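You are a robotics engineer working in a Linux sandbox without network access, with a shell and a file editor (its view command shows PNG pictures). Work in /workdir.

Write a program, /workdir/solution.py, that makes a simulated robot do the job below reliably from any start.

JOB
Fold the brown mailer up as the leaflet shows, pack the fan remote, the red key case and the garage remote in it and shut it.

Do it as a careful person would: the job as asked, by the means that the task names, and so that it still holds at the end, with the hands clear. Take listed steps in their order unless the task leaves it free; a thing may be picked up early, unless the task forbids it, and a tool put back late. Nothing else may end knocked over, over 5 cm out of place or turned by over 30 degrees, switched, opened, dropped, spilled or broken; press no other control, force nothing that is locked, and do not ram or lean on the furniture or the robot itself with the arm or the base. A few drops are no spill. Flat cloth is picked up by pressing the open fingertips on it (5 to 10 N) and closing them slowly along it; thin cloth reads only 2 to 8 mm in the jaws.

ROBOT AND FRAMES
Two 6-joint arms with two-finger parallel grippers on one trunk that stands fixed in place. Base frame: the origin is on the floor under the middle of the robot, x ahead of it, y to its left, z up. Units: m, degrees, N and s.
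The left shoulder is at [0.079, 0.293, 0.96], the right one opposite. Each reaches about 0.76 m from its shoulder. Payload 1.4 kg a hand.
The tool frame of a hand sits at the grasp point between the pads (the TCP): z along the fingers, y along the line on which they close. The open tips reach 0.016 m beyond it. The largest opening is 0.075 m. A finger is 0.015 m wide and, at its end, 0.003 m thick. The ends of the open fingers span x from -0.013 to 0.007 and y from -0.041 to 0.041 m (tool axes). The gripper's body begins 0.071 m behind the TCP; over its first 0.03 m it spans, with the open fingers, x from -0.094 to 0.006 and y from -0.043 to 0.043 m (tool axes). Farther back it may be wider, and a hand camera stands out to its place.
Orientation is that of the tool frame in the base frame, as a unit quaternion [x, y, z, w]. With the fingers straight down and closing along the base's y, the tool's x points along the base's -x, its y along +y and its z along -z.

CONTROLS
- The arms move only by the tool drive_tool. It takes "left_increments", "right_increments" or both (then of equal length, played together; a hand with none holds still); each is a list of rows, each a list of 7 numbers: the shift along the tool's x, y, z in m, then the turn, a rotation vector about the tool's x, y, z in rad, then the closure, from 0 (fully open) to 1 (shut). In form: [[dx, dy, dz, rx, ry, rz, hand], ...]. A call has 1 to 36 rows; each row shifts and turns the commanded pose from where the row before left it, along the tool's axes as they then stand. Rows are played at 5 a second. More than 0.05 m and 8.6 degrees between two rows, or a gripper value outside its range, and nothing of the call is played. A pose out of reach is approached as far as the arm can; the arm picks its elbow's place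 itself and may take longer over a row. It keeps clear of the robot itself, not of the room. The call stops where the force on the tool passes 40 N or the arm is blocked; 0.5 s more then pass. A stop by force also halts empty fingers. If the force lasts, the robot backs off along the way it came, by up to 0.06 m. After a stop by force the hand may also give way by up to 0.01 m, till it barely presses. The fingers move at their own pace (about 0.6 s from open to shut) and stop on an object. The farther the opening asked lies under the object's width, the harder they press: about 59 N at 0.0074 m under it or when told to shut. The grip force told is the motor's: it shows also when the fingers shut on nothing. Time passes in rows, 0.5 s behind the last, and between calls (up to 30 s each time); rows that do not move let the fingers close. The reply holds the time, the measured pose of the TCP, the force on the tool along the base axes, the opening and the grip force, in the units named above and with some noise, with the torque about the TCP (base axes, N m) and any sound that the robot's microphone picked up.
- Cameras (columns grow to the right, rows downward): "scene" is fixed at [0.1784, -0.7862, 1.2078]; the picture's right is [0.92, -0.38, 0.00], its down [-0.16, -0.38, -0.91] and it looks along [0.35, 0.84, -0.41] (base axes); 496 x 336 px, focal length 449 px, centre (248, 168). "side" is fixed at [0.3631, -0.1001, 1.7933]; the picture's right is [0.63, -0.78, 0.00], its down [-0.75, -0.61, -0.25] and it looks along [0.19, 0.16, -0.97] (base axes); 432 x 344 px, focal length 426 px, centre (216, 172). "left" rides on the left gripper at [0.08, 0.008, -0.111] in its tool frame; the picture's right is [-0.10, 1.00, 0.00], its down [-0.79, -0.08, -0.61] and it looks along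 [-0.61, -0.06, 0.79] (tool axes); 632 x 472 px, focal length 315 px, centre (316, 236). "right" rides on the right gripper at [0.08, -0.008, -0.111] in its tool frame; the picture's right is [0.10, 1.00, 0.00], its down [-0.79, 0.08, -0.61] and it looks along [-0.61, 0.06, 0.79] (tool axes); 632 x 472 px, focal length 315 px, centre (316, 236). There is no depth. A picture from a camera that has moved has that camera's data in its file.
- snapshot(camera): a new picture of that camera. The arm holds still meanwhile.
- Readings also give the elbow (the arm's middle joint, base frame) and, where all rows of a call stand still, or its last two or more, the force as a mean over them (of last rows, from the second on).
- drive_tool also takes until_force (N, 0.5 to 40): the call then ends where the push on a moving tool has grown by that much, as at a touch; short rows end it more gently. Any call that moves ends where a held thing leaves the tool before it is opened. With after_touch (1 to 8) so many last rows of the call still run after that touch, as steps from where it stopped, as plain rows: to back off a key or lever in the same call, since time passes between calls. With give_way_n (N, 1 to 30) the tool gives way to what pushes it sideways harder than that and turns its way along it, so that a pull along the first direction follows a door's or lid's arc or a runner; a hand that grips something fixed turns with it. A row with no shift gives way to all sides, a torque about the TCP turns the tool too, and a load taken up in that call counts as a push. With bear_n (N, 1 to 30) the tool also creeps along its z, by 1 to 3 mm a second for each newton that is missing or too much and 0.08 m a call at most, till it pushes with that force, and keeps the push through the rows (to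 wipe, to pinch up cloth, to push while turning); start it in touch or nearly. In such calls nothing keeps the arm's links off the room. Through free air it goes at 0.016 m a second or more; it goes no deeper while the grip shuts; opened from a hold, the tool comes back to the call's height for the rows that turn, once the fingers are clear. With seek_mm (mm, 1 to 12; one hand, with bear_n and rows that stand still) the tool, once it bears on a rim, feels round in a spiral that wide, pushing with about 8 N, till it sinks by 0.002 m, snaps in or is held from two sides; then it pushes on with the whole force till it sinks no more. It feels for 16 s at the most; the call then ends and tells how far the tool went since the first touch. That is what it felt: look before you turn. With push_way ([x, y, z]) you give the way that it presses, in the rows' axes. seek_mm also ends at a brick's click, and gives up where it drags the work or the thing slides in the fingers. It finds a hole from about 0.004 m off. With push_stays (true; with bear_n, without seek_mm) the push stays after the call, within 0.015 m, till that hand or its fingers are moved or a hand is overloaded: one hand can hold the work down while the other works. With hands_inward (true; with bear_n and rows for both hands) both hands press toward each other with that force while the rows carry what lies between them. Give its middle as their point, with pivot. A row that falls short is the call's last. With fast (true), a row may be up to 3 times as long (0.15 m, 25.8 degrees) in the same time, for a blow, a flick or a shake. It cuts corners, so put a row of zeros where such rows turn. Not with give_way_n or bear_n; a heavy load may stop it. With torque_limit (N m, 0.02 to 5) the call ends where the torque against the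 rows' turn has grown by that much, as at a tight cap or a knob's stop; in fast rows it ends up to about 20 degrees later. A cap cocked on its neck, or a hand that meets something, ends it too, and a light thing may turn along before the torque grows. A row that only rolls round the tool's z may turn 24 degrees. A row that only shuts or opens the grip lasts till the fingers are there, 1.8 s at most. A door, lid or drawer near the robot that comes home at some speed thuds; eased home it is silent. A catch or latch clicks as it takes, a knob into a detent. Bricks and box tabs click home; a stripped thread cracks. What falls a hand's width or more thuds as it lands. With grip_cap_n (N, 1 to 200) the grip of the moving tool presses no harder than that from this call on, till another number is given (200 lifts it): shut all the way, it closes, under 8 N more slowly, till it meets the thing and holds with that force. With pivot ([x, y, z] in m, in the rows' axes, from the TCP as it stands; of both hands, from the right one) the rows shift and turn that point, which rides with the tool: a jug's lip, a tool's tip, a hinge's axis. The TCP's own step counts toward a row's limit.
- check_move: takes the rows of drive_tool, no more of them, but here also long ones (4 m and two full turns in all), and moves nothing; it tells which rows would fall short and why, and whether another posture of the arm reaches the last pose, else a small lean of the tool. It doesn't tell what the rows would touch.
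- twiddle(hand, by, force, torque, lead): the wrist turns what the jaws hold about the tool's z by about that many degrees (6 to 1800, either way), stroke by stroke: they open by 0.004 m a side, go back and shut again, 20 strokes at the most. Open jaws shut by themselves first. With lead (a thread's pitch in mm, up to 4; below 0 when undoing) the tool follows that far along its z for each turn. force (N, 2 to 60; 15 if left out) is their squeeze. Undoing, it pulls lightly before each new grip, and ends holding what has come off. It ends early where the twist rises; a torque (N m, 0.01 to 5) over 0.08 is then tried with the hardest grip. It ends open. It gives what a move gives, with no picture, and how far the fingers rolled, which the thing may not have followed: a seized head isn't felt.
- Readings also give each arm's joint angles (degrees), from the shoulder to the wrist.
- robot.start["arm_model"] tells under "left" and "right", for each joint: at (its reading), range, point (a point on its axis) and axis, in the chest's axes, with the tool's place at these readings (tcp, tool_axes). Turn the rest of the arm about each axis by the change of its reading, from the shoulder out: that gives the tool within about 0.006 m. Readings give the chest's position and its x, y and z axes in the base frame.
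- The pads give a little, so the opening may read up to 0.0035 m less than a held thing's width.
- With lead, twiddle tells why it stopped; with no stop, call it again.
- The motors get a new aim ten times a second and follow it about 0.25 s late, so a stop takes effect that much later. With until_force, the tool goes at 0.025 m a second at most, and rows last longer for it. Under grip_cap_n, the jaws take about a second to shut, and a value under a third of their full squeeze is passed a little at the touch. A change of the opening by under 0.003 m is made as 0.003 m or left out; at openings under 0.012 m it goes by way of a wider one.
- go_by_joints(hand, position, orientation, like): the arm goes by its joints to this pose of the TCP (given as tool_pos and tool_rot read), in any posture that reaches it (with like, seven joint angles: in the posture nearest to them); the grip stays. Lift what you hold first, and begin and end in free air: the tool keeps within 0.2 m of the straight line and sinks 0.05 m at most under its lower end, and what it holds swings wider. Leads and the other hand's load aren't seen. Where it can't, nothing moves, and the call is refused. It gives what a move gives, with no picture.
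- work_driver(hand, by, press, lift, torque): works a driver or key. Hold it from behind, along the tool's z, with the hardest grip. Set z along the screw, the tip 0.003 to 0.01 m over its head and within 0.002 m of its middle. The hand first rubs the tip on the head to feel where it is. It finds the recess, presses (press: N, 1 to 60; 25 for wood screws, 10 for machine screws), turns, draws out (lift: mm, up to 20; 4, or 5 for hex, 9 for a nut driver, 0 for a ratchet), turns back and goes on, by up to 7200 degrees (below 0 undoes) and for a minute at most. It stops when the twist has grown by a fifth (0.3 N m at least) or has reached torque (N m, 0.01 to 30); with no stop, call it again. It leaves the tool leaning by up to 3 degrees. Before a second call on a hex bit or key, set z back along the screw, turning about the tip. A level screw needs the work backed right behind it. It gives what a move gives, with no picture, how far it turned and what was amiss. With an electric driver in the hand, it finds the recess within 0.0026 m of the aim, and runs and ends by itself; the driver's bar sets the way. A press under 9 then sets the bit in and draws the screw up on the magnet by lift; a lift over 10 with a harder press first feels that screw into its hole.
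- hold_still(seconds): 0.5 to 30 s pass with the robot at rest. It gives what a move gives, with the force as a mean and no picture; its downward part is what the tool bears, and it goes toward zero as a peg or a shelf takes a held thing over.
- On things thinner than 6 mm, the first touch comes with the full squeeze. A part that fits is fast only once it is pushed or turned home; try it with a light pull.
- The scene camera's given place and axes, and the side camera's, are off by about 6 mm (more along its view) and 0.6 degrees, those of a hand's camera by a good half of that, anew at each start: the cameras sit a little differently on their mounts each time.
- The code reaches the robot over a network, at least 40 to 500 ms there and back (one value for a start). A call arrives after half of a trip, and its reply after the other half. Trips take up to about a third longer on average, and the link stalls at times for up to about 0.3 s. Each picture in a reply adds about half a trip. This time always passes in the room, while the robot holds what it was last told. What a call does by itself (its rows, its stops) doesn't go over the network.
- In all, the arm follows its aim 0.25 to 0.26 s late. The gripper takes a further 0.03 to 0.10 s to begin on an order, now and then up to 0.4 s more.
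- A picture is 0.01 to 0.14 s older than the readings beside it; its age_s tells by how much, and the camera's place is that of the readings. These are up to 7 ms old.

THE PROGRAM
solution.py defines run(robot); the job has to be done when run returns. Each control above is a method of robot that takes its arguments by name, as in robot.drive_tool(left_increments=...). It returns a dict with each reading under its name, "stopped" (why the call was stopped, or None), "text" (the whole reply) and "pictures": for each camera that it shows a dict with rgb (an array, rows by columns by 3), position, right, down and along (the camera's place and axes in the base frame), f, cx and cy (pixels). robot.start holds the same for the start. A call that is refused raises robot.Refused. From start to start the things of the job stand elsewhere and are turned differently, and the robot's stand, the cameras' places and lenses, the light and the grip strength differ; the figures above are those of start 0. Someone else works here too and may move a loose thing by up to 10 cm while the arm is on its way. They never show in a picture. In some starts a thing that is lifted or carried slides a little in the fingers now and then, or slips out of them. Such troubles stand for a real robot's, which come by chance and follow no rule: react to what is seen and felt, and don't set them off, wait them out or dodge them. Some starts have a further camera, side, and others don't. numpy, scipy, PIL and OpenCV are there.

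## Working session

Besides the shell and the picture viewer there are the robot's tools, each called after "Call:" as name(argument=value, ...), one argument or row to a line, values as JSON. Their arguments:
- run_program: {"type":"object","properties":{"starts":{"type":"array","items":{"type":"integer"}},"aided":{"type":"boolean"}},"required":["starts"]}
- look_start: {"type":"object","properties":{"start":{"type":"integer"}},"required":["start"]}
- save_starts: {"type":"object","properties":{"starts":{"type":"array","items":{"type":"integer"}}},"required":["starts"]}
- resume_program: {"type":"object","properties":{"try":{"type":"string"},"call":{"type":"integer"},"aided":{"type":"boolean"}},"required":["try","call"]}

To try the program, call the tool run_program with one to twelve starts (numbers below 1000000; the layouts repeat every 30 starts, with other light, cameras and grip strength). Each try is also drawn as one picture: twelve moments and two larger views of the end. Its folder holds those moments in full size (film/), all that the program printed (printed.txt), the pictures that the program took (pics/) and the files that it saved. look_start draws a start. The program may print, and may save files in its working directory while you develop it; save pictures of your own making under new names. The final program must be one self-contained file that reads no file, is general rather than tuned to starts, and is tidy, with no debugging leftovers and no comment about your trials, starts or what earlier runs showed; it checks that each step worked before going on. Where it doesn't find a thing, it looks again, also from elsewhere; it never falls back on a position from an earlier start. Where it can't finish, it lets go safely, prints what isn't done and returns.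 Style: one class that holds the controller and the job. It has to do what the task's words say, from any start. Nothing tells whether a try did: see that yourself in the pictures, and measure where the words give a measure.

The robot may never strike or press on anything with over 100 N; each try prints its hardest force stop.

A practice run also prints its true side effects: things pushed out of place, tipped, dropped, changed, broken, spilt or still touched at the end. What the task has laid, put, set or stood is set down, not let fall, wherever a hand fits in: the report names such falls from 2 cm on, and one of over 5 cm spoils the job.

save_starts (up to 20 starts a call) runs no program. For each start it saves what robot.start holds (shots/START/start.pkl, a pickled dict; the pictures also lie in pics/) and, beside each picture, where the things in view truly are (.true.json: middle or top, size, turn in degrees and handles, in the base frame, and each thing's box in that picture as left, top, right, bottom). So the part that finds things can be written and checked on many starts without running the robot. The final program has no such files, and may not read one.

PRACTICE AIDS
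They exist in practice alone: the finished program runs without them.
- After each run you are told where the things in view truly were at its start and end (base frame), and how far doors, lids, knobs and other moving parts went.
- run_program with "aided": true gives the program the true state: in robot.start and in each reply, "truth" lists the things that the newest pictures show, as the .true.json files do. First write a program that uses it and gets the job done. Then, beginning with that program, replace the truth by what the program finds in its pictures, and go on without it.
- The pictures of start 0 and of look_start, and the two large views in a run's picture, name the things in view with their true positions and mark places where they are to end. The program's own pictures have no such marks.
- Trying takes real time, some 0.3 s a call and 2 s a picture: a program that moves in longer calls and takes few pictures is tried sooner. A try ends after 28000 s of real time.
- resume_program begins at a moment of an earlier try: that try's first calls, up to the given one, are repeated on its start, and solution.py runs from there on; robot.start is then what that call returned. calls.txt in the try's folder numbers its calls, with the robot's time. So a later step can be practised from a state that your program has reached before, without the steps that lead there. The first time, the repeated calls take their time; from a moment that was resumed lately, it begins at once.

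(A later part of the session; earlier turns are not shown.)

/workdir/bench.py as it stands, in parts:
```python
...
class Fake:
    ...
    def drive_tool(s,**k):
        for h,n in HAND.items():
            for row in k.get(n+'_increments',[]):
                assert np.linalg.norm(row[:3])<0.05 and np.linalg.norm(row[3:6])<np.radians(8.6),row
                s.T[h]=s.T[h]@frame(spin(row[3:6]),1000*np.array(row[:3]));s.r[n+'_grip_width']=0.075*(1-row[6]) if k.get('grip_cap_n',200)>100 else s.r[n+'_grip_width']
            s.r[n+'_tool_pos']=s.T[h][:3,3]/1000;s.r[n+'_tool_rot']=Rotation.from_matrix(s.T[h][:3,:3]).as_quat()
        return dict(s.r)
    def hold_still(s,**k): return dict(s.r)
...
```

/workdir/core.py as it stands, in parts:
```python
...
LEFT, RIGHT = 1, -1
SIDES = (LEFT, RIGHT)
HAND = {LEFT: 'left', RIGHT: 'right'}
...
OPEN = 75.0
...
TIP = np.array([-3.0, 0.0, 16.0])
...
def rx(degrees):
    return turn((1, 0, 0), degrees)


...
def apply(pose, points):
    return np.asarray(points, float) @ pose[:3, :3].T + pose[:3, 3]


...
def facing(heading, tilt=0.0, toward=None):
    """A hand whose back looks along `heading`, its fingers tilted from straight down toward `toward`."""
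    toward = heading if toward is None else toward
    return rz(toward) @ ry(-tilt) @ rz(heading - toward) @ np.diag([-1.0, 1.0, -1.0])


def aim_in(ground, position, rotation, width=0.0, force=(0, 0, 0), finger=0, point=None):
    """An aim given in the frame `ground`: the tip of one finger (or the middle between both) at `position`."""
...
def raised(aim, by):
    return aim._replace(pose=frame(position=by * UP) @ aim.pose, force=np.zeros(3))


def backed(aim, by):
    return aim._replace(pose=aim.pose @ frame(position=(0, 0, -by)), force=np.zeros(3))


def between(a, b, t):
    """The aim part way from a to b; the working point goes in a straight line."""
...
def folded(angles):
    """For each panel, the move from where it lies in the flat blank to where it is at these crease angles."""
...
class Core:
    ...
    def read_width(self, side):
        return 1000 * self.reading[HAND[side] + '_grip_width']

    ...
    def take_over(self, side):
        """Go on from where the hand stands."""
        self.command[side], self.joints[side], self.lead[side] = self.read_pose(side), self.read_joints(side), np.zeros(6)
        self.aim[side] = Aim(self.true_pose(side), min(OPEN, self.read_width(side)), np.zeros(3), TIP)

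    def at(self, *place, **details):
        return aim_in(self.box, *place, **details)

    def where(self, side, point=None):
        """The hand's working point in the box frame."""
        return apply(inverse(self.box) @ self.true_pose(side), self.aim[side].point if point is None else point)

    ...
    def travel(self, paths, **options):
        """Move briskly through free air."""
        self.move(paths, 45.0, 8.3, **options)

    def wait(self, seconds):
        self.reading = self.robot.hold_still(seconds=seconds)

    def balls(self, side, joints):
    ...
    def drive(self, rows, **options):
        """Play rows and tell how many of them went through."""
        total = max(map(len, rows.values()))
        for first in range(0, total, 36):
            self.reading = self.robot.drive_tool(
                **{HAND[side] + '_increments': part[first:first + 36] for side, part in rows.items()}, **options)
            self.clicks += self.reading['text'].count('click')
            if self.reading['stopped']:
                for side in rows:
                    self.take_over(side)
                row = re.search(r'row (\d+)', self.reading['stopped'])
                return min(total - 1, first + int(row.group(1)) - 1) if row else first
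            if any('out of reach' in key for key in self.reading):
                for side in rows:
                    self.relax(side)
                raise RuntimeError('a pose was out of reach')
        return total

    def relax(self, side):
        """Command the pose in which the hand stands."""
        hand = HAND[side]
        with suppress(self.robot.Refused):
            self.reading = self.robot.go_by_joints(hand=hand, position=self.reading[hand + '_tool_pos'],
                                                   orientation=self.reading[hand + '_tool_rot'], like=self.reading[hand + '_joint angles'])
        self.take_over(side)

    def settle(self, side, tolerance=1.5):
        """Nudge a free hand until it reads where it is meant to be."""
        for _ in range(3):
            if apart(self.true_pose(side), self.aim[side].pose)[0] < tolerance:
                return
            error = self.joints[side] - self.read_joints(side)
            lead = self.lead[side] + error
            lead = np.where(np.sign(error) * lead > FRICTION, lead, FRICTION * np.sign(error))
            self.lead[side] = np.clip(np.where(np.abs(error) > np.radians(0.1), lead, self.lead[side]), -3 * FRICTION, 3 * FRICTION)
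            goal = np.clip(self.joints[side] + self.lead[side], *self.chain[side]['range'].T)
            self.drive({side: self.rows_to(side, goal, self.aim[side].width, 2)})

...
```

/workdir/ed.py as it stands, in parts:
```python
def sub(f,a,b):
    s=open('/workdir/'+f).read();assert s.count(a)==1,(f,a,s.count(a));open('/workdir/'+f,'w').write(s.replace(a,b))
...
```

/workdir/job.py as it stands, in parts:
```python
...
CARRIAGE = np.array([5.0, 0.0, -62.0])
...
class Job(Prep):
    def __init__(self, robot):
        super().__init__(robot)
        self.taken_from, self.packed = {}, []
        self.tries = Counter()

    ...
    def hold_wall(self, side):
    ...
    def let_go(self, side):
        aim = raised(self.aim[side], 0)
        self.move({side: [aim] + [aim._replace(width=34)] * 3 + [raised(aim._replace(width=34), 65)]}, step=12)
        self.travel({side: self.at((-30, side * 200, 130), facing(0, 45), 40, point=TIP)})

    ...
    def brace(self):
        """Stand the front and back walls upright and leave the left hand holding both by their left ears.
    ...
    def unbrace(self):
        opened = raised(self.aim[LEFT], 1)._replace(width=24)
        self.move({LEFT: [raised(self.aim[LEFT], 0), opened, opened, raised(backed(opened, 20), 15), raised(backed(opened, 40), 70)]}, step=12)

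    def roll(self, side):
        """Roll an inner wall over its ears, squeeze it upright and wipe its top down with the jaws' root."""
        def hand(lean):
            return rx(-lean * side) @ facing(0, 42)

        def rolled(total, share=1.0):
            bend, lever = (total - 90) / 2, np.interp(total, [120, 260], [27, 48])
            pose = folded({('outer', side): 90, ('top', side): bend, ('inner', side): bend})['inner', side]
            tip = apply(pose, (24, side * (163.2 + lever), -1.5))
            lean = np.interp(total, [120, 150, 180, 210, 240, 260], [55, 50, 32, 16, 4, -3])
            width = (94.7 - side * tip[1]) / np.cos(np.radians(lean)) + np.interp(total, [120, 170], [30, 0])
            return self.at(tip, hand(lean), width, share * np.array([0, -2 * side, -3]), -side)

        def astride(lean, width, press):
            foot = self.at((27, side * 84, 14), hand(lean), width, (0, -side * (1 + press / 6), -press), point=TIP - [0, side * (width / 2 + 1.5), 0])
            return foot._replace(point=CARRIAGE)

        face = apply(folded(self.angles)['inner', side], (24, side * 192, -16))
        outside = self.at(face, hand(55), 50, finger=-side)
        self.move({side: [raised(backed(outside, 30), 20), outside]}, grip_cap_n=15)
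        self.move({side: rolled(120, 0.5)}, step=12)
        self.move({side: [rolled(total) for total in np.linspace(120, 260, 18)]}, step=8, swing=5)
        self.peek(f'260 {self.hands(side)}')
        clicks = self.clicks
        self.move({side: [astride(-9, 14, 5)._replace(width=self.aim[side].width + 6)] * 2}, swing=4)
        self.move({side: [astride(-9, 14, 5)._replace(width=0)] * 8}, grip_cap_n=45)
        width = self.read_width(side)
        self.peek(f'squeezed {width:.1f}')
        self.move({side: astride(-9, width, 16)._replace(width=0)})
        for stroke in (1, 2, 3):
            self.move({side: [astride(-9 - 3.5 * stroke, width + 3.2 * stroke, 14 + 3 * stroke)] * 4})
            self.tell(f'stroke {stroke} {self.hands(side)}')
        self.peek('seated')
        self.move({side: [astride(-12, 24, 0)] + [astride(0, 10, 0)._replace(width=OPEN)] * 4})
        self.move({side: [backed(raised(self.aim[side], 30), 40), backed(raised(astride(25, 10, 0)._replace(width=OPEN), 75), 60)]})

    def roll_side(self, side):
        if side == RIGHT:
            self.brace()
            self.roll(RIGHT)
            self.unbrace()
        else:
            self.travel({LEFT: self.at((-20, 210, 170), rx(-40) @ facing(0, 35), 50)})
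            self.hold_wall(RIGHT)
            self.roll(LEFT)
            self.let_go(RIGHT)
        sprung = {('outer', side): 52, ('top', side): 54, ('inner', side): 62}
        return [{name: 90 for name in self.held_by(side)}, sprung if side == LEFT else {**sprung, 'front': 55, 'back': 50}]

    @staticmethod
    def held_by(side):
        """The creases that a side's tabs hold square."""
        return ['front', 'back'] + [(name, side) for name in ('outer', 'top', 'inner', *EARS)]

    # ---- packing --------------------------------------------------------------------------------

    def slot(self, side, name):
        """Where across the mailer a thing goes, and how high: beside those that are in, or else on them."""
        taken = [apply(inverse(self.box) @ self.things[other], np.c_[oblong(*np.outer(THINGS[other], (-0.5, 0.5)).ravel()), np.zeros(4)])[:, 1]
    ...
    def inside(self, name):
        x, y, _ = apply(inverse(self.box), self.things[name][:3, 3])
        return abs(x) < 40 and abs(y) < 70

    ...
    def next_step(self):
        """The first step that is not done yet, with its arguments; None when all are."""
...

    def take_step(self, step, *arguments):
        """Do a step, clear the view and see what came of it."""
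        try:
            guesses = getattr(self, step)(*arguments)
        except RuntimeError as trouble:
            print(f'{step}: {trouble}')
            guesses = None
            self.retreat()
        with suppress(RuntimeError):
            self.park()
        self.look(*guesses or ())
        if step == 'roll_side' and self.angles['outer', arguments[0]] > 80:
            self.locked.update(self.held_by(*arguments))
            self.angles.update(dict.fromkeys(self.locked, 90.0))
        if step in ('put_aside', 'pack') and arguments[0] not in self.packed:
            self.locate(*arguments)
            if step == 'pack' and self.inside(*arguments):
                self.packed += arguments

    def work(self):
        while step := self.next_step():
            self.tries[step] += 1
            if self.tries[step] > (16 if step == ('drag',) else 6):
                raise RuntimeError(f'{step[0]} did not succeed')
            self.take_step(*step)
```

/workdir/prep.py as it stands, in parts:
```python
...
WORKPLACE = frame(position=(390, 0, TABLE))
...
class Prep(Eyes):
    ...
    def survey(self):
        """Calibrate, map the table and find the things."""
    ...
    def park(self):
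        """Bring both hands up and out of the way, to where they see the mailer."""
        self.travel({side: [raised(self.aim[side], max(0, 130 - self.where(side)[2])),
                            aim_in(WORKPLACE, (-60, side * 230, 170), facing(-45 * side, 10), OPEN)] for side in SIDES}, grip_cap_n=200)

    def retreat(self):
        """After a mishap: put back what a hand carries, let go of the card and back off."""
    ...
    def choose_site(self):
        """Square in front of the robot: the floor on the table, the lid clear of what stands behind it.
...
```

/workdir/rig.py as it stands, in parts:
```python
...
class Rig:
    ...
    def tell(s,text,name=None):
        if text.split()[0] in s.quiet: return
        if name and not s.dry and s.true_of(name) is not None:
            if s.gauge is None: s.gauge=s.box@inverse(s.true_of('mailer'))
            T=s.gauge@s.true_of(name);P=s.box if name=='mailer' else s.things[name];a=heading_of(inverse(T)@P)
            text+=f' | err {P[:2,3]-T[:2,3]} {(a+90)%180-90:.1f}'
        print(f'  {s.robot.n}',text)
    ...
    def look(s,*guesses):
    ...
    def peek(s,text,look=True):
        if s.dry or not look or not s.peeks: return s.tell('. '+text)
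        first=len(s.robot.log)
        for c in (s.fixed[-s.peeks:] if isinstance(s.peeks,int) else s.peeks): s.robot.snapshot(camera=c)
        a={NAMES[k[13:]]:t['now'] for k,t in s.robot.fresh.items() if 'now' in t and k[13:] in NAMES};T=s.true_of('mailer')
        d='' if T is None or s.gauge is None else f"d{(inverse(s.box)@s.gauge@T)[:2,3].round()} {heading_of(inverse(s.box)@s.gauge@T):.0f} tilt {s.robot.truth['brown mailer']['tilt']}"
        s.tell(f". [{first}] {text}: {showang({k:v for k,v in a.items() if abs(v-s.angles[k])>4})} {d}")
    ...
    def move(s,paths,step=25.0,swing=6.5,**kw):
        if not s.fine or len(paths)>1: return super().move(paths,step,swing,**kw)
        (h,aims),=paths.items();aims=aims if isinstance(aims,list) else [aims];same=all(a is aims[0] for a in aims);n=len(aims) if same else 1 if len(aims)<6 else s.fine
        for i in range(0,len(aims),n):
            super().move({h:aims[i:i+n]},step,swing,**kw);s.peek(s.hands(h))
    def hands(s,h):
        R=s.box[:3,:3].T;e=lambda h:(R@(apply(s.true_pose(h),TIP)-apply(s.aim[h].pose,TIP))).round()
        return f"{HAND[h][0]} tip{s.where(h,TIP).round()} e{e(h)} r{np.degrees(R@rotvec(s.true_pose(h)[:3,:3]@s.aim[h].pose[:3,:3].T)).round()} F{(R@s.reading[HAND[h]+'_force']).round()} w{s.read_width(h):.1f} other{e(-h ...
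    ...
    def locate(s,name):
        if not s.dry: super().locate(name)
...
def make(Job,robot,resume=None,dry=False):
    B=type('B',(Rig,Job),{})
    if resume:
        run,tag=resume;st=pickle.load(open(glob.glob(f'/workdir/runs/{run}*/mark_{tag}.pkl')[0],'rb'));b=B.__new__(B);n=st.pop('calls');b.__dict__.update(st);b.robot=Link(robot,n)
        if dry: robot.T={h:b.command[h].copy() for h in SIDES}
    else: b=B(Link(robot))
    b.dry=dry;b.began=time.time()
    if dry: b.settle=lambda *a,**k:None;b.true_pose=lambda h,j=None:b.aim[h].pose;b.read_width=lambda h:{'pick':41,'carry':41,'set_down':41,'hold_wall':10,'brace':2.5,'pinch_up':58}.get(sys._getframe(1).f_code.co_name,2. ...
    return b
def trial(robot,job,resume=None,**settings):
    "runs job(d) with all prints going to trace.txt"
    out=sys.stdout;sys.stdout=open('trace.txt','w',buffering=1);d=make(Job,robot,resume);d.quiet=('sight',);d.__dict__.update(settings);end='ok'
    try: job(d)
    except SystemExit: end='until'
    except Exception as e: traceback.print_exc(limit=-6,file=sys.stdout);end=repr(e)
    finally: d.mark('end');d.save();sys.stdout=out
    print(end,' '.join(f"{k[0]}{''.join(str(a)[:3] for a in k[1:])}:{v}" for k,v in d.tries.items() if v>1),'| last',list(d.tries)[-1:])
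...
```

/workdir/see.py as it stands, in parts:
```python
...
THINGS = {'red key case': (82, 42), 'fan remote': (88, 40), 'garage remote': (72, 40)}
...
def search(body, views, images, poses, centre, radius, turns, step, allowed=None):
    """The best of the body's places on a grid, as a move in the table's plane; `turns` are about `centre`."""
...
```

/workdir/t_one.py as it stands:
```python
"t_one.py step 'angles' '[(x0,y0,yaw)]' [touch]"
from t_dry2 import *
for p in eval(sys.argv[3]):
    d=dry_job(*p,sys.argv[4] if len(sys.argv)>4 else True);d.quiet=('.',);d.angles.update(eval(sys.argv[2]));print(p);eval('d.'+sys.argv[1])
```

```bash
cd /workdir && cat > /tmp/e.py <<'EOF'
import sys; sys.path.insert(0,'/workdir')
from ed import *
between('job.py',"    def roll(self, side):","    @staticmethod\n    def held_by",'''    def roll(self, side):
        """Roll an inner wall over its ears, squeeze it upright and wipe its top down with the jaws' root.

        The finger slides toward the wall's edge as it goes, which draws the upper crease round. Tells whether the tabs clicked.
        """
        def hand(lean):
            return rx(-lean * side) @ facing(0, 43)

        def rolled(total, share=1.0):
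            bend, lever = (total - 90) / 2, np.interp(total, [120, 260], [28, 49])
            pose = folded({('outer', side): 90, ('top', side): bend, ('inner', side): bend})['inner', side]
            tip = apply(pose, (25, side * (163.2 + lever), -1.5))
            lean = np.interp(total, [120, 150, 180, 210, 240, 260], [55, 50, 32, 16, 4, -3])
            width = (94.7 - side * tip[1]) / np.cos(np.radians(lean)) + np.interp(total, [120, 170], [30, 0])
            force = np.array([0, -2 * side, -np.interp(total, [120, 170], [1.2, 3])])
            return self.at(tip, hand(lean), width, share * force, -side)

        def astride(lean, width, press, closure=None):
            aim = self.at((27, side * 84, 11), hand(lean), width, (0, -side * press / 5, -press), point=TIP - [0, side * (width / 2 + 1.5), 0])
            return aim._replace(point=CARRIAGE, width=width if closure is None else closure)

        face = apply(folded(self.angles)['inner', side], (25, side * 192, -16))
        outside = self.at(face, hand(55), 50, finger=-side)
        first = np.clip(90 + self.angles['top', side] + self.angles['inner', side], 120, 190)
        self.move({side: [raised(backed(outside, 30), 20), outside]}, grip_cap_n=15)
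        self.move({side: rolled(first, 0.6)}, step=12)
        self.move({side: [rolled(total) for total in np.linspace(first, 260, 18)]}, step=8, swing=5)
        self.wait(2)
        self.peek(f'260 {self.hands(side)}')
        clicks = self.clicks
        for press in (17, 21):
            self.move({side: [astride(-9, 14, 6, self.read_width(side) + 4)] * 2}, swing=4)
            self.move({side: [astride(-9, 14, 6, 0)] * 8}, grip_cap_n=45)
            width = self.read_width(side)
            self.peek(f'squeezed {width:.1f}')
            if not 7 < width < 22:
                break
            self.move({side: astride(-9, width, press - 3, 0)})
            for stroke in (1, 2, 3):
                self.move({side: [astride(-9 - 3 * stroke, width + 3.3 * stroke, press + 2 * stroke)] * 4})
                self.tell(f'stroke {stroke} {self.hands(side)}')
            if self.clicks > clicks:
                break
        self.peek('seated')
        opened = astride(0, 10, 0, OPEN)
        self.move({side: [astride(-14, 24, 0)] + [raised(opened, 4)] * 4 + [backed(raised(opened, 32), 40), backed(raised(astride(25, 10, 0, OPEN), 75), 60)]})
        return self.clicks > clicks

    def roll_side(self, side):
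        if side == RIGHT:
            self.brace()
            clicked = self.roll(RIGHT)
            self.unbrace()
        else:
            self.travel({LEFT: self.at((-20, 210, 170), rx(-40) @ facing(0, 35), 50)})
            self.hold_wall(RIGHT)
            clicked = self.roll(LEFT)
            self.let_go(RIGHT)
        sprung = {('outer', side): 54, ('top', side): 45, ('inner', side): 66, **({'front': 55, 'back': 52} if side == RIGHT else {})}
        return [dict.fromkeys(self.held_by(side), 90), sprung] + [{**sprung, ('top', side): 10, ('inner', side): 30}] * (not clicked)

''')
between('job.py',"    def take_step(",None,'''    def take_step(self, step, *arguments):
        """Do a step, clear the view and see what came of it."""
        try:
            guesses = getattr(self, step)(*arguments)
        except RuntimeError as trouble:
            print(f'{step}: {trouble}')
            guesses = None
            self.retreat()
        self.park()
        quality = self.look(*guesses or ())
        if step == 'roll_side' and self.angles['outer', arguments[0]] > 80 and quality > 120:
            self.locked.update(self.held_by(*arguments))
            self.angles.update(dict.fromkeys(self.locked, 90.0))
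        if step in ('put_aside', 'pack') and arguments[0] not in self.packed:
            self.locate(*arguments)
            if step == 'pack' and self.inside(*arguments):
                self.packed += arguments

    def work(self):
        while step := self.next_step():
            self.tries[step] += 1
            if self.tries[step] > (16 if step == ('drag',) else 8):
                raise RuntimeError(f'{step[0]} did not succeed')
            self.take_step(*step)

    def perform(self):
        try:
            self.survey()
            self.site = self.choose_site()
            self.work()
            print('The mailer is folded, packed and shut.')
        except RuntimeError as trouble:
            self.retreat()
            self.park()
            left = ['folding the mailer'] * (('outer', LEFT) not in self.locked)
            left += [f'packing the {name}' for name in THINGS if name not in self.packed] + ['shutting the lid']
            print(f'Stopped, since {trouble}. Not done: {", ".join(left)}.')
''')
sub('prep.py','''        self.travel({side: [raised(self.aim[side], max(0, 130 - self.where(side)[2])),
                            aim_in(WORKPLACE, (-60, side * 230, 170), facing(-45 * side, 10), OPEN)] for side in SIDES}, grip_cap_n=200)''',
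'''        with suppress(RuntimeError):
            self.travel({side: [raised(self.aim[side], max(0, 130 - self.where(side)[2])),
                                aim_in(WORKPLACE, (-60, side * 230, 170), facing(-45 * side, 10), OPEN)] for side in SIDES}, grip_cap_n=200)''')
sub('core.py','''            self.reading = self.robot.drive_tool(
                **{HAND[side] + '_increments': part[first:first + 36] for side, part in rows.items()}, **options)
''','''            try:
                self.reading = self.robot.drive_tool(
                    **{HAND[side] + '_increments': part[first:first + 36] for side, part in rows.items()}, **options)
            except self.robot.Refused as refusal:
                self.relax(rows)
                raise RuntimeError(f'a move was refused: {refusal}')
''')
sub('core.py','''                for side in rows:
                    self.relax(side)
''','''                self.relax(rows)
''')
between('core.py',"    def relax(self","    def settle",'''    def relax(self, sides):
        """Command the poses in which these hands stand."""
        for side in sides:
            hand = HAND[side]
            with suppress(self.robot.Refused):
                self.reading = self.robot.go_by_joints(hand=hand, position=self.reading[hand + '_tool_pos'],
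                                                       orientation=self.reading[hand + '_tool_rot'], like=self.reading[hand + '_joint angles'])
            self.take_over(side)

''')
sub('core.py','''        self.reading = self.robot.hold_still(seconds=seconds)
''','''        self.reading = self.robot.hold_still(seconds=seconds)
''')
sub('rig.py',"'pinch_up':58}","'pinch_up':58,'roll':13}")
EOF
python /tmp/e.py && cat > build.py <<'EOF'
"merge core+see+prep+job into one self-contained file: build.py [out]"
import re,sys,ast
def parts(f):
    s=open('/workdir/'+f).read();s=re.sub(r'^from (core|see|prep) import \*\n+','',s,flags=re.M)
    i=s.index('\nclass ');j=s.index('\n',i+1);return s[:i].strip('\n'),s[j+1:].rstrip('\n')
heads,bodies=zip(*map(parts,('core.py','see.py','prep.py','job.py')))
init=[];rest=[]
for b in bodies:
    m=re.match(r'    def __init__\(self, robot\):\n((?:        .*\n)+)\n',b)
    if m: init+=[l for l in m.group(1).split('\n') if l and 'super()' not in l];b=b[m.end():]
    rest.append(b)
body='\n\n'.join(rest)+'\n'
body=re.sub(r'    def note_\w+\(.*\n        pass\n\n','',body)
body=re.sub(r'^ +self\.(tell|peek|note_\w+)\(.*\n','',body,flags=re.M)
out='\n\n\n'.join(heads)+'\n\n\nclass MailerPacker:\n    """Leads both arms by sight and touch through the steps of the leaflet."""\n\n    def __init__(self, robot):\n'+'\n'.join(init)+'\n\n'+body+'\n\ndef run(robot):\n    MailerPacker(robot).perform()\n'
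ast.parse(out);assert not re.search(r'\.(tell|peek|hands)\(',out)
open(sys.argv[1] if len(sys.argv)>1 else '/workdir/solution.py','w').write(out);print(len(out.split('\n')),'lines, longest',max(map(len,out.split('\n'))))
EOF
python build.py /tmp/sol.py; python -m pyflakes /tmp/sol.py 2>&1 | head; python t_one.py "roll_side(1)" "{'front':90,'back':90,('outer',1):54,('inner',1):20,('back ear',1):86}" "[(386,5,0),(420,-30,5)]" | grep -v stroke; cat > solution.py <<'EOF'
import sys; sys.path.insert(0,'/workdir')
from rig import *
def run(robot): trial(robot,whole,peeks=1)
EOF
cp solution.py dev_whole.py
```

```text
1504 lines, longest 159
python3.13: No module named pyflakes
(386, 5, 0)
(420, -30, 5)
```

Call:
run_program(
  starts=[1,2],
  aided=true,
)

```text
start 1: the program ran to its end; ended at 1508 s after 861 calls; force stops 0; side effects: none; picture: runs/087_start1/film.png
truly, at the start (base frame, m): brown mailer middle [0.377, -0.056, 0.741], turned -107.0 degrees; fan remote middle [0.597, 0.233, 0.748], turned 32.0 degrees; brown mailer inside top [0.381, -0.057, 0.743], turned -107.0 degrees; red key case middle [0.495, -0.349, 0.748], turned 28.0 degrees; garage remote middle [0.407, 0.297, 0.748], turned -54.0 degrees; brown mailer right front ear middle [0.258, -0.142, 0.741], turned to -0.0 degrees (shut 90.0, open 0.0); brown mailer right outer wall middle [0.341, -0.176, 0.741], turned to -0.0 degrees (shut 90.0, open 0.0); brown mailer right wall top middle [0.332, -0.209, 0.741], turned to 0.0 degrees (shut 90.0, open 0.0); brown mailer front wall middle [0.291, -0.03, 0.741], turned to 0.0 degrees (shut 90.0, open 0.0); brown mailer right inner wall middle [0.322, -0.242, 0.741], turned to 0.0 degrees (shut 90.0, open 0.0);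 brown mailer right back ear middle [0.429, -0.193, 0.741], turned to 0.0 degrees (shut 90.0, open 0.0); brown mailer back wall middle [0.464, -0.082, 0.741], turned to -0.0 degrees (shut 90.0, open 0.0); brown mailer left front ear middle [0.325, 0.081, 0.741], turned to -0.0 degrees (shut 90.0, open 0.0); brown mailer left outer wall middle [0.413, 0.064, 0.741], turned to -0.0 degrees (shut 90.0, open 0.0); brown mailer right lid wing middle [0.52, -0.208, 0.741], turned to 0.0 degrees (shut 90.0, open 0.0); brown mailer lid middle [0.549, -0.107, 0.741], turned to -0.0 degrees (shut 90.0, open 0.0)
truly, at the end (base frame, m): brown mailer middle [0.407, -0.023, 0.741], turned -91.0 degrees; fan remote middle [0.597, 0.233, 0.748], turned 32.0 degrees; brown mailer inside top [0.411, -0.023, 0.743], turned -91.0 degrees; red key case middle [0.495, -0.349, 0.748], turned 28.0 degrees; garage remote middle [0.491, 0.3, 0.748], turned -92.0 degrees; brown mailer right lid wing middle [0.468, -0.129, 0.863], turned to -1.3 degrees (shut 90.0, open 0.0); brown mailer right wall top middle [0.406, -0.113, 0.806], turned to 73.5 degrees (shut 90.0, open 0.0); brown mailer left inner wall middle [0.41, 0.152, 0.771], turned to 66.1 degrees (shut 90.0, open 0.0); brown mailer right outer wall middle [0.406, -0.117, 0.773], turned to 89.8 degrees (shut 90.0, open 0.0); brown mailer right inner wall middle [0.406, -0.11, 0.775], turned to 105.6 degrees (shut 90.0, open 0.0); brown mailer left lid wing middle [0.471, 0.081, 0.863], turned to -1.5 degrees (shut 90.0, open 0.0); brown mailer left wall top middle [0.41, 0.137, 0.742], turned to -0.1 degrees (shut 90.0, open 0.0); brown mailer left front ear middle [0.375, 0.069, 0.772], turned to 87.2 degrees (shut 90.0, open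 0.0); brown mailer left outer wall middle [0.409, 0.102, 0.742], turned to 0.6 degrees (shut 90.0, open 0.0); brown mailer left back ear middle [0.442, 0.069, 0.772], turned to 84.5 degrees (shut 90.0, open 0.0); brown mailer tuck flap middle [0.472, -0.024, 0.947], turned to -1.1 degrees (shut 90.0, open 0.0)
truly, parts that move: brown mailer right front ear turns from 90 (shut) to 0 (open) degrees: -0 at the start, -0 to 148 on the way, 89.5 at the end; brown mailer right outer wall turns from 90 (shut) to 0 (open) degrees: -0 at the start, -0.5 to 105.5 on the way, 89.8 at the end; brown mailer right wall top turns from 90 (shut) to 0 (open) degrees: 0 at the start, -0.7 to 83.8 on the way, 73.5 at the end; brown mailer front wall turns from 90 (shut) to 0 (open) degrees: 0 at the start, 0 to 105.6 on the way, 88.9 at the end; brown mailer right inner wall turns from 90 (shut) to 0 (open) degrees: 0 at the start, 0 to 136 on the way, 105.6 at the end; brown mailer right back ear turns from 90 (shut) to 0 (open) degrees: 0 at the start, 0 to 152.1 on the way, 89.5 at the end; brown mailer back wall turns from 90 (shut) to 0 (open) degrees: -0 at the start, -0 to 111.1 on the way, 88.9 at the end; brown mailer left front ear turns from 90 (shut) to 0 (open) degrees: -0 at the start, -0 to 147.3 on the way, 87.2 at the end
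RuntimeError('raise_side did not succeed') lift_back:4 lift_front:3 fold_ears1:2 lift_side-1:2 shift:3 roll_side-1:4 lift_side1:2 raise_side1:9 | last [('raise_side', 1)]

start 2: the program ran to its end; ended at 1135 s after 718 calls; force stops 0; side effects: none; picture: runs/087_start2/film.png
truly, at the start (base frame, m): brown mailer middle [0.418, 0.037, 0.741], turned -116.0 degrees; fan remote middle [0.595, 0.36, 0.748], turned 66.0 degrees; brown mailer inside top [0.421, 0.035, 0.743], turned -116.0 degrees; red key case middle [0.55, -0.234, 0.748], turned 81.0 degrees; garage remote middle [0.407, 0.302, 0.748], turned 24.0 degrees; brown mailer left front ear middle [0.388, 0.181, 0.741], turned to -0.0 degrees (shut 90.0, open 0.0); herb garden deck middle [0.4, -0.545, 0.755], turned -90.0 degrees; brown mailer left inner wall middle [0.502, 0.212, 0.741], turned to 0.0 degrees (shut 90.0, open 0.0); brown mailer left wall top middle [0.487, 0.181, 0.741], turned to 0.0 degrees (shut 90.0, open 0.0); brown mailer left outer wall middle [0.472, 0.15, 0.741], turned to -0.0 degrees (shut 90.0, open 0.0); pod dome middle [0.51, -0.43, 0.756], turned -90.0 degrees; brown mailer front wall middle [0.336, 0.076, 0.741], turned to 0.0 degrees (shut 90.0, open 0.0); pod dome middle [0.51, -0.502, 0.756], turned -90.0 degrees; brown mailer left back ear middle [0.548, 0.103, 0.741], turned to 0.0 degrees (shut 90.0, open 0.0); pod dome middle [0.582, -0.43, 0.756], turned -90.0 degrees; brown mailer right inner wall middle [0.333, -0.138, 0.741], turned to 0.0 degrees (shut 90.0, open 0.0)
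truly, at the end (base frame, m): brown mailer middle [0.38, -0.022, 0.741], turned -96.0 degrees; fan remote middle [0.595, 0.36, 0.748], turned 66.0 degrees; brown mailer inside top [0.384, -0.022, 0.743], turned -96.0 degrees; red key case middle [0.477, -0.299, 0.748], turned 120.0 degrees; garage remote middle [0.479, 0.308, 0.748], turned 92.0 degrees; brown mailer right inner wall middle [0.363, -0.174, 0.792], turned to 57.5 degrees (shut 90.0, open 0.0); brown mailer right wall top middle [0.363, -0.178, 0.76], turned to 29.9 degrees (shut 90.0, open 0.0); brown mailer right front ear middle [0.316, -0.105, 0.781], turned to 92.0 degrees (shut 90.0, open 0.0); brown mailer right outer wall middle [0.366, -0.145, 0.749], turned to 14.6 degrees (shut 90.0, open 0.0); brown mailer left inner wall middle [0.401, 0.171, 0.742], turned to -0.0 degrees (shut 90.0, open 0.0); brown mailer left front ear middle [0.336, 0.075, 0.781], turned to 86.2 degrees (shut 90.0, open 0.0); brown mailer right back ear middle [0.428, -0.118, 0.782], turned to 88.9 degrees (shut 90.0, open 0.0); brown mailer left wall top middle [0.397, 0.137, 0.742], turned to 0.0 degrees (shut 90.0, open 0.0); brown mailer right lid wing middle [0.505, -0.142, 0.834], turned to 1.2 degrees (shut 90.0, open 0.0); brown mailer left outer wall middle [0.393, 0.102, 0.742], turned to 0.1 degrees (shut 90.0, open 0.0); brown mailer left back ear middle [0.449, 0.066, 0.781], turned to 78.3 degrees (shut 90.0, open 0.0)
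truly, parts that move: brown mailer left front ear turns from 90 (shut) to 0 (open) degrees: -0 at the start, -0 to 144.9 on the way, 86.2 at the end; brown mailer left inner wall turns from 90 (shut) to 0 (open) degrees: 0 at the start, 0 to 0 on the way, -0 at the end; brown mailer left wall top turns from 90 (shut) to 0 (open) degrees: 0 at the start, 0 to 0.1 on the way, 0 at the end; brown mailer left outer wall turns from 90 (shut) to 0 (open) degrees: -0 at the start, -0 to 1.9 on the way, 0.1 at the end; brown mailer front wall turns from 90 (shut) to 0 (open) degrees: 0 at the start, 0 to 108.7 on the way, 55.8 at the end; brown mailer left back ear turns from 90 (shut) to 0 (open) degrees: 0 at the start, -1.2 to 154.9 on the way, 78.3 at the end; brown mailer right inner wall turns from 90 (shut) to 0 (open) degrees: 0 at the start, 0 to 134.6 on the way, 57.5 at the end; brown mailer right wall top turns from 90 (shut) to 0 (open) degrees: 0 at the start, -0.8 to 68.3 on the way, 29.9 at the end
RuntimeError('raise_side did not succeed') drag:2 lift_back:4 lift_front:3 fold_ears1:2 lift_side-1:2 shift:2 raise_side-1:9 roll_side-1:2 | last [('roll_side', -1)]
```

```bash
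cd /workdir && cat > tr.sh <<'EOF'
#!/bin/bash
# tr.sh run_start from to  (marks)
awk -v a="${2:-00}" -v b="${3:-99}" '/^== [0-9]/{m=$2} (m+0>=a+0 && m+0<=b+0)' /workdir/runs/${1%_*}_start${1#*_}/trace.txt | sed -E 's/ other\[[^]]*\]//; s/ tilt 0$//; s/ real [0-9]+//; s/\. +/ /g; s/\.\]/]/g; s/\[ +/[/g; s/  +/ /g; s/ t [0-9.]+$//' | cut -c1-${W:-200}
EOF
chmod +x tr.sh; ./tr.sh 087_2 1 22
```

```text
== 01 put_aside red key case call 37
 37 aside red key case right [555.3 -235.1] -11 -> [480 -300] 30
 41 hover red key case 73 3.2 1.1 | err [-0 0.2] -0.6
 56 [29] t64 q442 [422 38] -26 | err [-0.2 -0.3] -0.0
 59 locate red key case [475.9 -299.9] 82 | err [-1.5 -1.5] -0.7
== 02 put_aside garage remote call 59
 59 aside garage remote left [409.2 306.4] -67 -> [480 310] 1
 63 hover garage remote 90 0.8 0.2 | err [-0.2 3.7] -1.2
 79 [39] t91 q442 [422 38] -26 | err [-0.1 -0.2] -0.0
 82 locate garage remote [480.3 310 ] 60 | err [-1.7 0.5] -6.6
== 03 drag call 82
 94 [50] t108 q405 [381 -2] -1 | err [0.1 -0 ] 0.2
== 04 drag call 94
 105 [58] t122 q397 [388 -15] -1 | err [0.8 -0.9] -0.1
== 05 lift_back call 105
 STOP 115 stopped in row 10 (right hand): the held thing left the tool; the commanded pose is now the measured one
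 118 [66] pinch w 55.1 inside -2.6 -> 42.1: d[0 1] 0
 126 [67] t151 q388 [386 -13] -2 | err [0 0] -0.2
== 06 lift_back call 126
 141 [75] pinch w 56.9 inside 0.5 -> 41.0: RBE4 d[-0 1] 0
 149 [76] t186 q379 [385 -11] -3 RBE4 | err [0.8 -0.6] 0.1
== 07 lift_back call 149
 164 [84] pinch w 58.7 inside 2.0 -> 54.9: BW31 RBE16 d[-2 1] -0
 172 [85] t221 q333 [384 -9] -3 FW0(+5) RBE5 | err [1.3 -0.6] -0.4
== 08 lift_back call 172
 186 [93] pinch w 55.3 inside 2.6 -> 55.1: BW51 d[-3 1] -1
 194 [94] t252 q319 [382 -8] -4 RBE5 | err [1.3 0.2] 0.0
== 09 raise_back call 194
 WARN 201 STOOD -2 left
 208 [101] back: BW108 d[-1 -3] -2 tilt 1
 216 [102] t296 q339 [385 -8] -4 RBE4 | err [0.4 0.2] -0.0
== 10 lift_front call 216
 231 [110] pinch w 63.7 inside 1.1 -> 46.4: d[-1 -0] 0
 WARN 235 UNREACH -9 ('right', array([39., 43., 67., 88., 70., -54]))
 239 [111] t332 q327 [384 -8] -4 RBE4 | err [1.1 -0.1] 0.0
== 11 lift_front call 239
 254 [119] pinch w 58.3 inside -4.4 -> 58.1: FW31 d[-1 1] -0
 WARN 258 UNREACH -8 ('right', array([39., 43., 68., 88., 70., -54]))
 262 [120] t367 q325 [384 -8] -4 RBE4 | err [1.1 -0.7] -0.0
== 12 lift_front call 262
 277 [128] pinch w 58.3 inside -4.2 -> 58.1: FW52 d[-1 -0] 0
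 285 [129] t403 q372 [384 -8] -4 RBE4 | err [0.4 -0.1] -0.0
== 13 raise_front call 285
 297 [137] front: FW109 d[1 -1] 0
 305 [138] t438 q453 [385 -9] -4 RBE4 | err [0.5 0 ] -0.1
== 14 fold_ears 1 call 305
 WARN 313 STOOD -1 right
 317 [146] ear: FW55 LFE145 d[-0 -0] 0
 322 [147] ear: FW55 BW41 LFE85 LBE155 d[-0 -0] 0
 329 [148] t485 q574 [384 -9] -4 *LFE84 *LBE91 RBE4 | err [0.2 -1.1] -0.1
== 15 fold_ears -1 call 329
 WARN 337 STOOD -1 left
 341 [156] ear: FW50 RFE153 d[1 0] 0
 346 [157] ear: FW50 RFE90 RBE152 d[1 0] 0
 353 [158] t532 q596 [385 -9] -4 LFE84 LBE91 *RFE90 *RBE89 | err [-0.1 0.1] -0.1
== 16 lift_side -1 call 353
 WARN 361 STOOD -1 right
 WARN 362 STOOD -1 right
 WARN 363 STOOD -1 right
 WARN 364 STOOD -2 right
 366 [165] pinch w 59.0 inside -1.4 -> 56.5: RI38 d[0 -1] 0
 374 [166] t567 q566 [382 -1] -8 LFE84 LBE91 RFE90 RBE89 *RI14 | err [0.9 -0.3] -0.3
== 17 shift call 374
 WARN 375 STOOD -9 right
 WARN 380 STOOD -8 right
 WARN 384 STOOD -1 right
 WARN 389 STOOD -7 right
 394 [174] t591 q589 [389 -11] -0 LFE84 LBE91 RFE90 RBE89 RI14 | err [1 -0.2] -0.2
== 18 lift_side -1 call 394
 408 [181] pinch w 59.8 inside -2.0 -> 54.4: RI56 d[-1 -1] 0
 416 [182] t626 q585 [382 -5] -5 LFE84 LBE90 RFE90 RBE89 *RI28 | err [0.4 -0.2] -0.3
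== 19 raise_side -1 call 416
 WARN 424 STOOD -1 left
 432 [190] side: RFE112 RBE109 RO103 d[1 3] 0
 439 [191] t663 q581 [383 -1] -5 LFE84 LBE90 RFE90 RBE89 *RO57 *RI29(-8) | err [-0.2 0.6] 0.1
== 20 roll_side -1 call 439
 WARN 440 STOOD -6 right
 WARN 445 STOOD -6 right
 451 [199] grips 2.3 2.7: d[0 0] -0
 459 [200] t695 q302 [380 -4] -5 *FW91 *BW87 LFE84 LBE90 RT-0(+6) RI29(-3) | err [0.3 0.1] -0.6
 464 [203] 260 r tip[23 -82 24] e[-6 4 2] r[1 1 0] F[-2 -5 4] w21.1: RBE90 RO90 RT34 RI130 d[1 -0] 1
 467 [204] squeezed 12.8: RO90 RT58 RI122 d[1 1] 1
 469 stroke 1 r tip[25 -89 14] e[-2 4 1] r[2 0 -1] F[-1 -5 19] w16.4
 470 stroke 2 r tip[25 -90 14] e[-2 5 -0] r[2 0 -1] F[1 -4 20] w20.2
 471 stroke 3 r tip[24 -91 14] e[-3 5 -1] r[2 -0 -1] F[-1 -6 23] w22.3
 474 [205] squeezed 10.8: RO90 RT61 RI118 d[0 3] 1
 476 stroke 1 r tip[23 -86 14] e[-4 6 1] r[3 0 -1] F[-2 -6 25] w15.1
 477 stroke 2 r tip[23 -87 14] e[-4 7 0] r[3 0 -1] F[-3 -7 26] w17.8
 478 stroke 3 r tip[23 -88 13] e[-4 7 -2] r[3 0 -1] F[-1 -5 27] w22.0
 479 [206] seated: RO90 RT68 RI112 d[0 4] -0
 486 [207] t743 q544 [381 -1] -6 LFE76 LBE91 *RFE89(-4) *RBE89 *RO58 *RT36(+7) *RI71(-7) | err [1.1 -0.1] -0.2
== 21 roll_side -1 call 486
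 498 [215] grips 2.3 2.7: RT36 RI71 d[-1 1] 0
 505 [216] t777 q311 [402 1] 2 *FW70 *BW85 LFE68(+8) LBE85(+5) RT37(+7) RI71(-6) | err [-0.3 0.3] 0.4
 510 [218] 260 r tip[55 -68 64] e[26 19 42] r[5 -7 -1] F[-6 -7 16] w41.2: LFE63 LBE79 RFE154 RBE148 RO92 RT32 RI74 d[13 -2] 8
 513 [219] squeezed 0.0: LFE63 LBE79 RO89 RT36 RI71 d[13 -2] 9
 514 [220] seated: LFE63 LBE79 RO89 RT36 RI71 d[13 -2] 9
 521 [221] t806 q589 [413 -7] 9 LFE68 LBE78 *RFE92(-5) *RBE84 *RO27 *RT38(-14) *RI74(+13) | err [0.4 -0.4] -0.1
== 22 shift call 521
 541 [229] t837 q573 [388 -15] 0 LFE68 LBE78 RFE92(-5) RBE84 RO28 RT38(-14) RI74(+13) | err [0.3 -0.7] 0.2
```

```bash
cd /workdir && W=175 ./tr.sh 087_1 14 32 | grep -v "STOOD -[0-9] "
```

```text
== 14 lift_side -1 call 311
 325 [147] pinch w 61.6 inside -1.0 -> 57.0: RI39 d[-1 -2] 0
 333 [148] t565 q600 [398 -5] -3 LFE83 LBE85 RFE87 RBE89 *RI15 | err [1.1 -0.5] 0.0
== 15 lift_side -1 call 333
 347 [155] pinch w 57.4 inside -1.0 -> 56.3: RI53 d[1 -0] -1
 355 [156] t599 q591 [395 3] -8 LFE82 LBE84 RFE87 RBE89 *RI27 | err [1.1 0 ] -0.3
== 16 shift call 355
 372 [164] t622 q564 [398 -14] 0 LFE82 LBE84 RFE87 RBE89 RI27 | err [0.4 -0.2] -0.6
== 17 raise_side -1 call 372
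 388 [172] side: RFE116 RBE115 RO106 d[-0 2] 1
 395 [173] t662 q576 [398 -11] 1 LFE82 LBE84 RFE87 RBE89 *RO59 *RI28 | err [0.8 -0.1] -0.2
== 18 roll_side -1 call 395
 408 [181] grips 2.1 2.4: d[-1 0] 0
 416 [182] t698 q330 [399 -10] 1 *FW91 *BW87 LFE82 LBE89 RI28 | err [1.1 0.3] -0.2
 421 [185] 260 r tip[31 -81 26] e[2 5 4] r[1 -0 -0] F[-2 -4 6] w20.6: RO90 RT34 RI131 d[-0 1] 1
 424 [186] squeezed 12.9: RO90 RT58 RI122 d[-0 1] 1
 426 stroke 1 r tip[32 -88 14] e[5 5 1] r[2 -1 -1] F[-2 -4 20] w16.8
 427 stroke 2 r tip[31 -89 13] e[4 6 -1] r[2 -1 -1] F[-0 -5 20] w20.3
 WARN 428 HANDS 9 ('w2', 'w2')
 428 stroke 3 r tip[31 -89 13] e[4 7 -2] r[2 -1 -1] F[-2 -11 23] w21.3
 431 [187] squeezed 11.5: RO90 RT69 RI111 d[1 3] 1
 433 stroke 1 r tip[33 -84 13] e[6 9 0] r[3 -1 -1] F[-2 -8 24] w16.4
 434 stroke 2 r tip[33 -85 13] e[6 10 -1] r[3 -1 -1] F[-2 -11 25] w17.8
 WARN 435 HANDS 10 ('w2', 'w2')
 435 stroke 3 r tip[33 -84 13] e[6 12 -2] r[4 -1 -1] F[-1 -10 26] w23.4
 436 [188] seated: RFE91 RO90 RT69 RI108 d[1 5] 1
 443 [189] t750 q602 [397 -8] -1 LFE73(+3) LBE85 *RFE87(+42) *RBE88(+37) *RO59 *RT37 *RI71 | err [0.4 -0 ] -0.6
== 19 roll_side -1 call 443
 455 [197] grips 2.1 2.1: RFE87 d[-0 0] 1
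 463 [198] t788 q302 [418 -4] 9 *FW62 *BW90 LFE66(+3) LBE83(+6) RT38(-3) RI71 | err [1.1 -0.9] -0.2
 468 [201] 260 r tip[62 -68 64] e[33 18 42] r[5 -8 -1] F[-6 -4 14] w43.0: LBE74 RFE147 RO91 d[17 -3] 10
 471 [202] squeezed 0.0: LBE74 RO82 RT46 RI61 d[17 -4] 10
 472 [203] seated: LBE74 RO82 RT46 RI61 d[17 -4] 10
 479 [204] t820 q575 [423 -8] 13 *FW61 LFE67 LBE81 *RFE75(+24) *RBE89 *RO39 *RT39(-6) *RI74(+6) | err [0.7 0 ] -0.2
== 20 shift call 479
 497 [212] t852 q587 [398 -15] 0 LFE67 LBE81 RFE75(+22) RBE89(+3) RO39 RT39(-7) RI74(+6) | err [0.9 -0.4] -0.7
== 21 fold_ears 1 call 497
 509 [220] ear: FW54 LFE147 RFE75 RT38 RI72 d[-1 0] 1
 516 [221] t886 q571 [398 -15] 0 *LFE88 LBE81 RFE75(+21) RBE89(+3) RO39 RT38(-8) RI72(+7) | err [0.8 -0.8] -0.7
== 22 roll_side -1 call 516
 526 [229] grips 2.4 2.4: RFE75 RI72 d[-1 -0] 1
 534 [230] t919 q301 [398 -15] -0 *FW89 *BW90 LFE88 LBE90 RI72(+7) | err [0.1 -0.9] 0.1
 539 [233] 260 r tip[24 -82 16] e[-5 4 -6] r[1 1 1] F[-2 -4 3] w19.9: RFE90 RO90 RT56 RI114 d[-0 1] 1
 542 [234] squeezed 10.1: RFE90 RO90 RT66 RI114 d[4 6] 2
 544 stroke 1 r tip[28 -81 12] e[1 11 -0] r[4 0 -0] F[-2 -7 22] w16.1
 545 stroke 2 r tip[29 -82 13] e[2 12 -1] r[4 -0 -0] F[-3 -3 20] w17.8
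 WARN 546 HANDS 8 ('w2', 'w2')
 546 stroke 3 r tip[29 -81 13] e[2 14 -2] r[4 -0 -0] F[-2 -6 23] w21.7
 549 [235] squeezed 9.8: RFE90 RO90 RT67 RI113 d[4 10] 1
 551 stroke 1 r tip[29 -78 13] e[2 14 0] r[5 -0 -1] F[-6 -7 24] w14.7
 552 stroke 2 r tip[30 -79 13] e[3 14 -1] r[5 -0 -0] F[-6 -10 27] w16.1
 WARN 553 HANDS 9 ('w2', 'w2')
 553 stroke 3 r tip[30 -80 12] e[3 15 -2] r[4 -0 -0] F[-2 -5 26] w21.3
 554 [236] seated: RFE91 RO90 RT69 RI110 d[4 10] 1
 561 [237] t972 q604 [401 -7] 1 LFE80 LBE85 *RFE88(+44) *RBE88(+23) *RO51 *RT39(-7) *RI72(+6) | err [0.1 -0.1] -0.1
== 23 roll_side -1 call 561
 573 [245] grips 2.1 2.4: RFE88 RT39 RI72 d[-1 0] 0
 581 [246] t1013 q286 [404 -6] 1 *FW90 *BW87 LFE79(+3) LBE88 RT39(-7) | err [1.8 0.1] -0.4
 586 [249] 260 r tip[23 -82 16] e[-6 4 -6] r[1 2 1] F[-2 -3 2] w19.9: RFE90 RBE90 RO90 RT56 RI113 d[-1 1] 1
 589 [250] squeezed 12.6: RFE90 RBE90 RO90 RT70 RI110 d[0 2] 1
 591 stroke 1 r tip[25 -86 12] e[-2 7 -1] r[2 1 -0] F[-4 -7 21] w17.5
 592 stroke 2 r tip[26 -87 12] e[-1 7 -2] r[2 1 -0] F[-5 -11 24] w18.5
 WARN 593 HANDS 11 ('w2', 'w2')
 593 stroke 3 r tip[26 -87 11] e[-1 9 -4] r[2 1 -0] F[-3 -5 23] w24.1
 596 [251] squeezed 10.9: RFE90 RBE90 RO90 RT66 RI113 d[1 4] 2
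 598 stroke 1 r tip[27 -84 12] e[0 9 -1] r[3 0 -0] F[-5 -8 27] w15.4
 599 stroke 2 r tip[28 -85 12] e[1 9 -2] r[2 -0 -0] F[-3 -6 25] w19.2
 ! 600 heard: click, click
 600 stroke 3 r tip[28 -86 11] e[1 9 -4] r[2 -0 -0] F[-2 -7 26] w22.7
 601 [252] seated: RFE90 RBE90 RO90 RT84 RI97 d[1 4] 2
 608 [253] t1065 q533 [406 -3] 3 LFE78 LBE85 *RFE90(+45) *RBE90(+22) *RO90 *RT84(-37) *RI96(-56) | err [1.3 -0.9] -0.8
== 24 lift_side 1 call 608
 620 [260] pinch w 55.6 inside -4.4 -> 55.6: LI38 RT84 d[-1 1] 1
 628 [261] t1103 q479 [408 -9] 6 LFE88(-5) LBE85 *LI15(-5) RT84(+6) RI96(-6) | err [1.8 -0.1] -0.1
== 25 lift_side 1 call 628
 640 [268] pinch w 57.0 inside -1.9 -> 57.0: LFE88 LI55 RT84 d[-2 0] 0
 648 [269] t1138 q506 [409 -18] 8 LFE88 LBE85 *LI28(-7) RT84(+6) RI96(-6) | err [0.7 -0.6] -0.4
== 26 shift call 648
 664 [277] t1160 q500 [397 -14] -0 LFE88 LBE85 LI28(-6) RT83(+7) RI96(-6) | err [1.1 -0.3] 0.1
== 27 raise_side 1 call 664
 683 [285] side: LI59 RT83 RI97 d[-1 -4] -0
 691 [286] t1205 q460 [396 -17] -0 LFE88 LBE85 *LO0 *LI59(-4) RT82(+8) RI97(-7) | err [-0.4 0.1] 0.1
== 28 raise_side 1 call 691
 706 [294] side: LI61 RT82 RI98 d[0 -0] -0
 714 [295] t1246 q403 [396 -17] -0 LFE88 LBE85 *LO0(+25) *LI61(-22) RT81(+9) RI98(-8) | err [0.1 0.2] 0.1
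== 29 raise_side 1 call 714
 731 [303] side: LI62 RT81 RI100 d[-0 -1] -0
 739 [304] t1290 q472 [397 -18] -0 LFE87 LBE85 *LO1 *LI62(-5) RT79(+11) RI100(-10) | err [0.4 0.6] -0.2
== 30 raise_side 1 call 739
 754 [312] side: LI63 RT79 RI101 d[1 -2] 0
 762 [313] t1332 q471 [397 -19] -1 LFE87 LBE85 *LO1 LT-0(+5) *LI63(-5) RT78(+12) RI101(-11) | err [-0.3 0.7] -0.4
== 31 raise_side 1 call 762
 778 [321] side: LI64 RT78 RI102 d[-1 0] 0
 786 [322] t1375 q480 [396 -19] -1 LFE87 LBE85 *LO1 LT-0(+6) *LI64(-6) RT77(+13) RI102(-12) | err [0.2 -0.1] -0.3
== 32 raise_side 1 call 786
 803 [330] side: LI65 RT77 RI103 d[1 -2] 0
 811 [331] t1419 q476 [397 -20] -1 LFE87 LBE85 *LO1 LT-0(+6) *LI65(-6) RT76(+14) RI103(-13) | err [-0.5 0.9] -0.4
```

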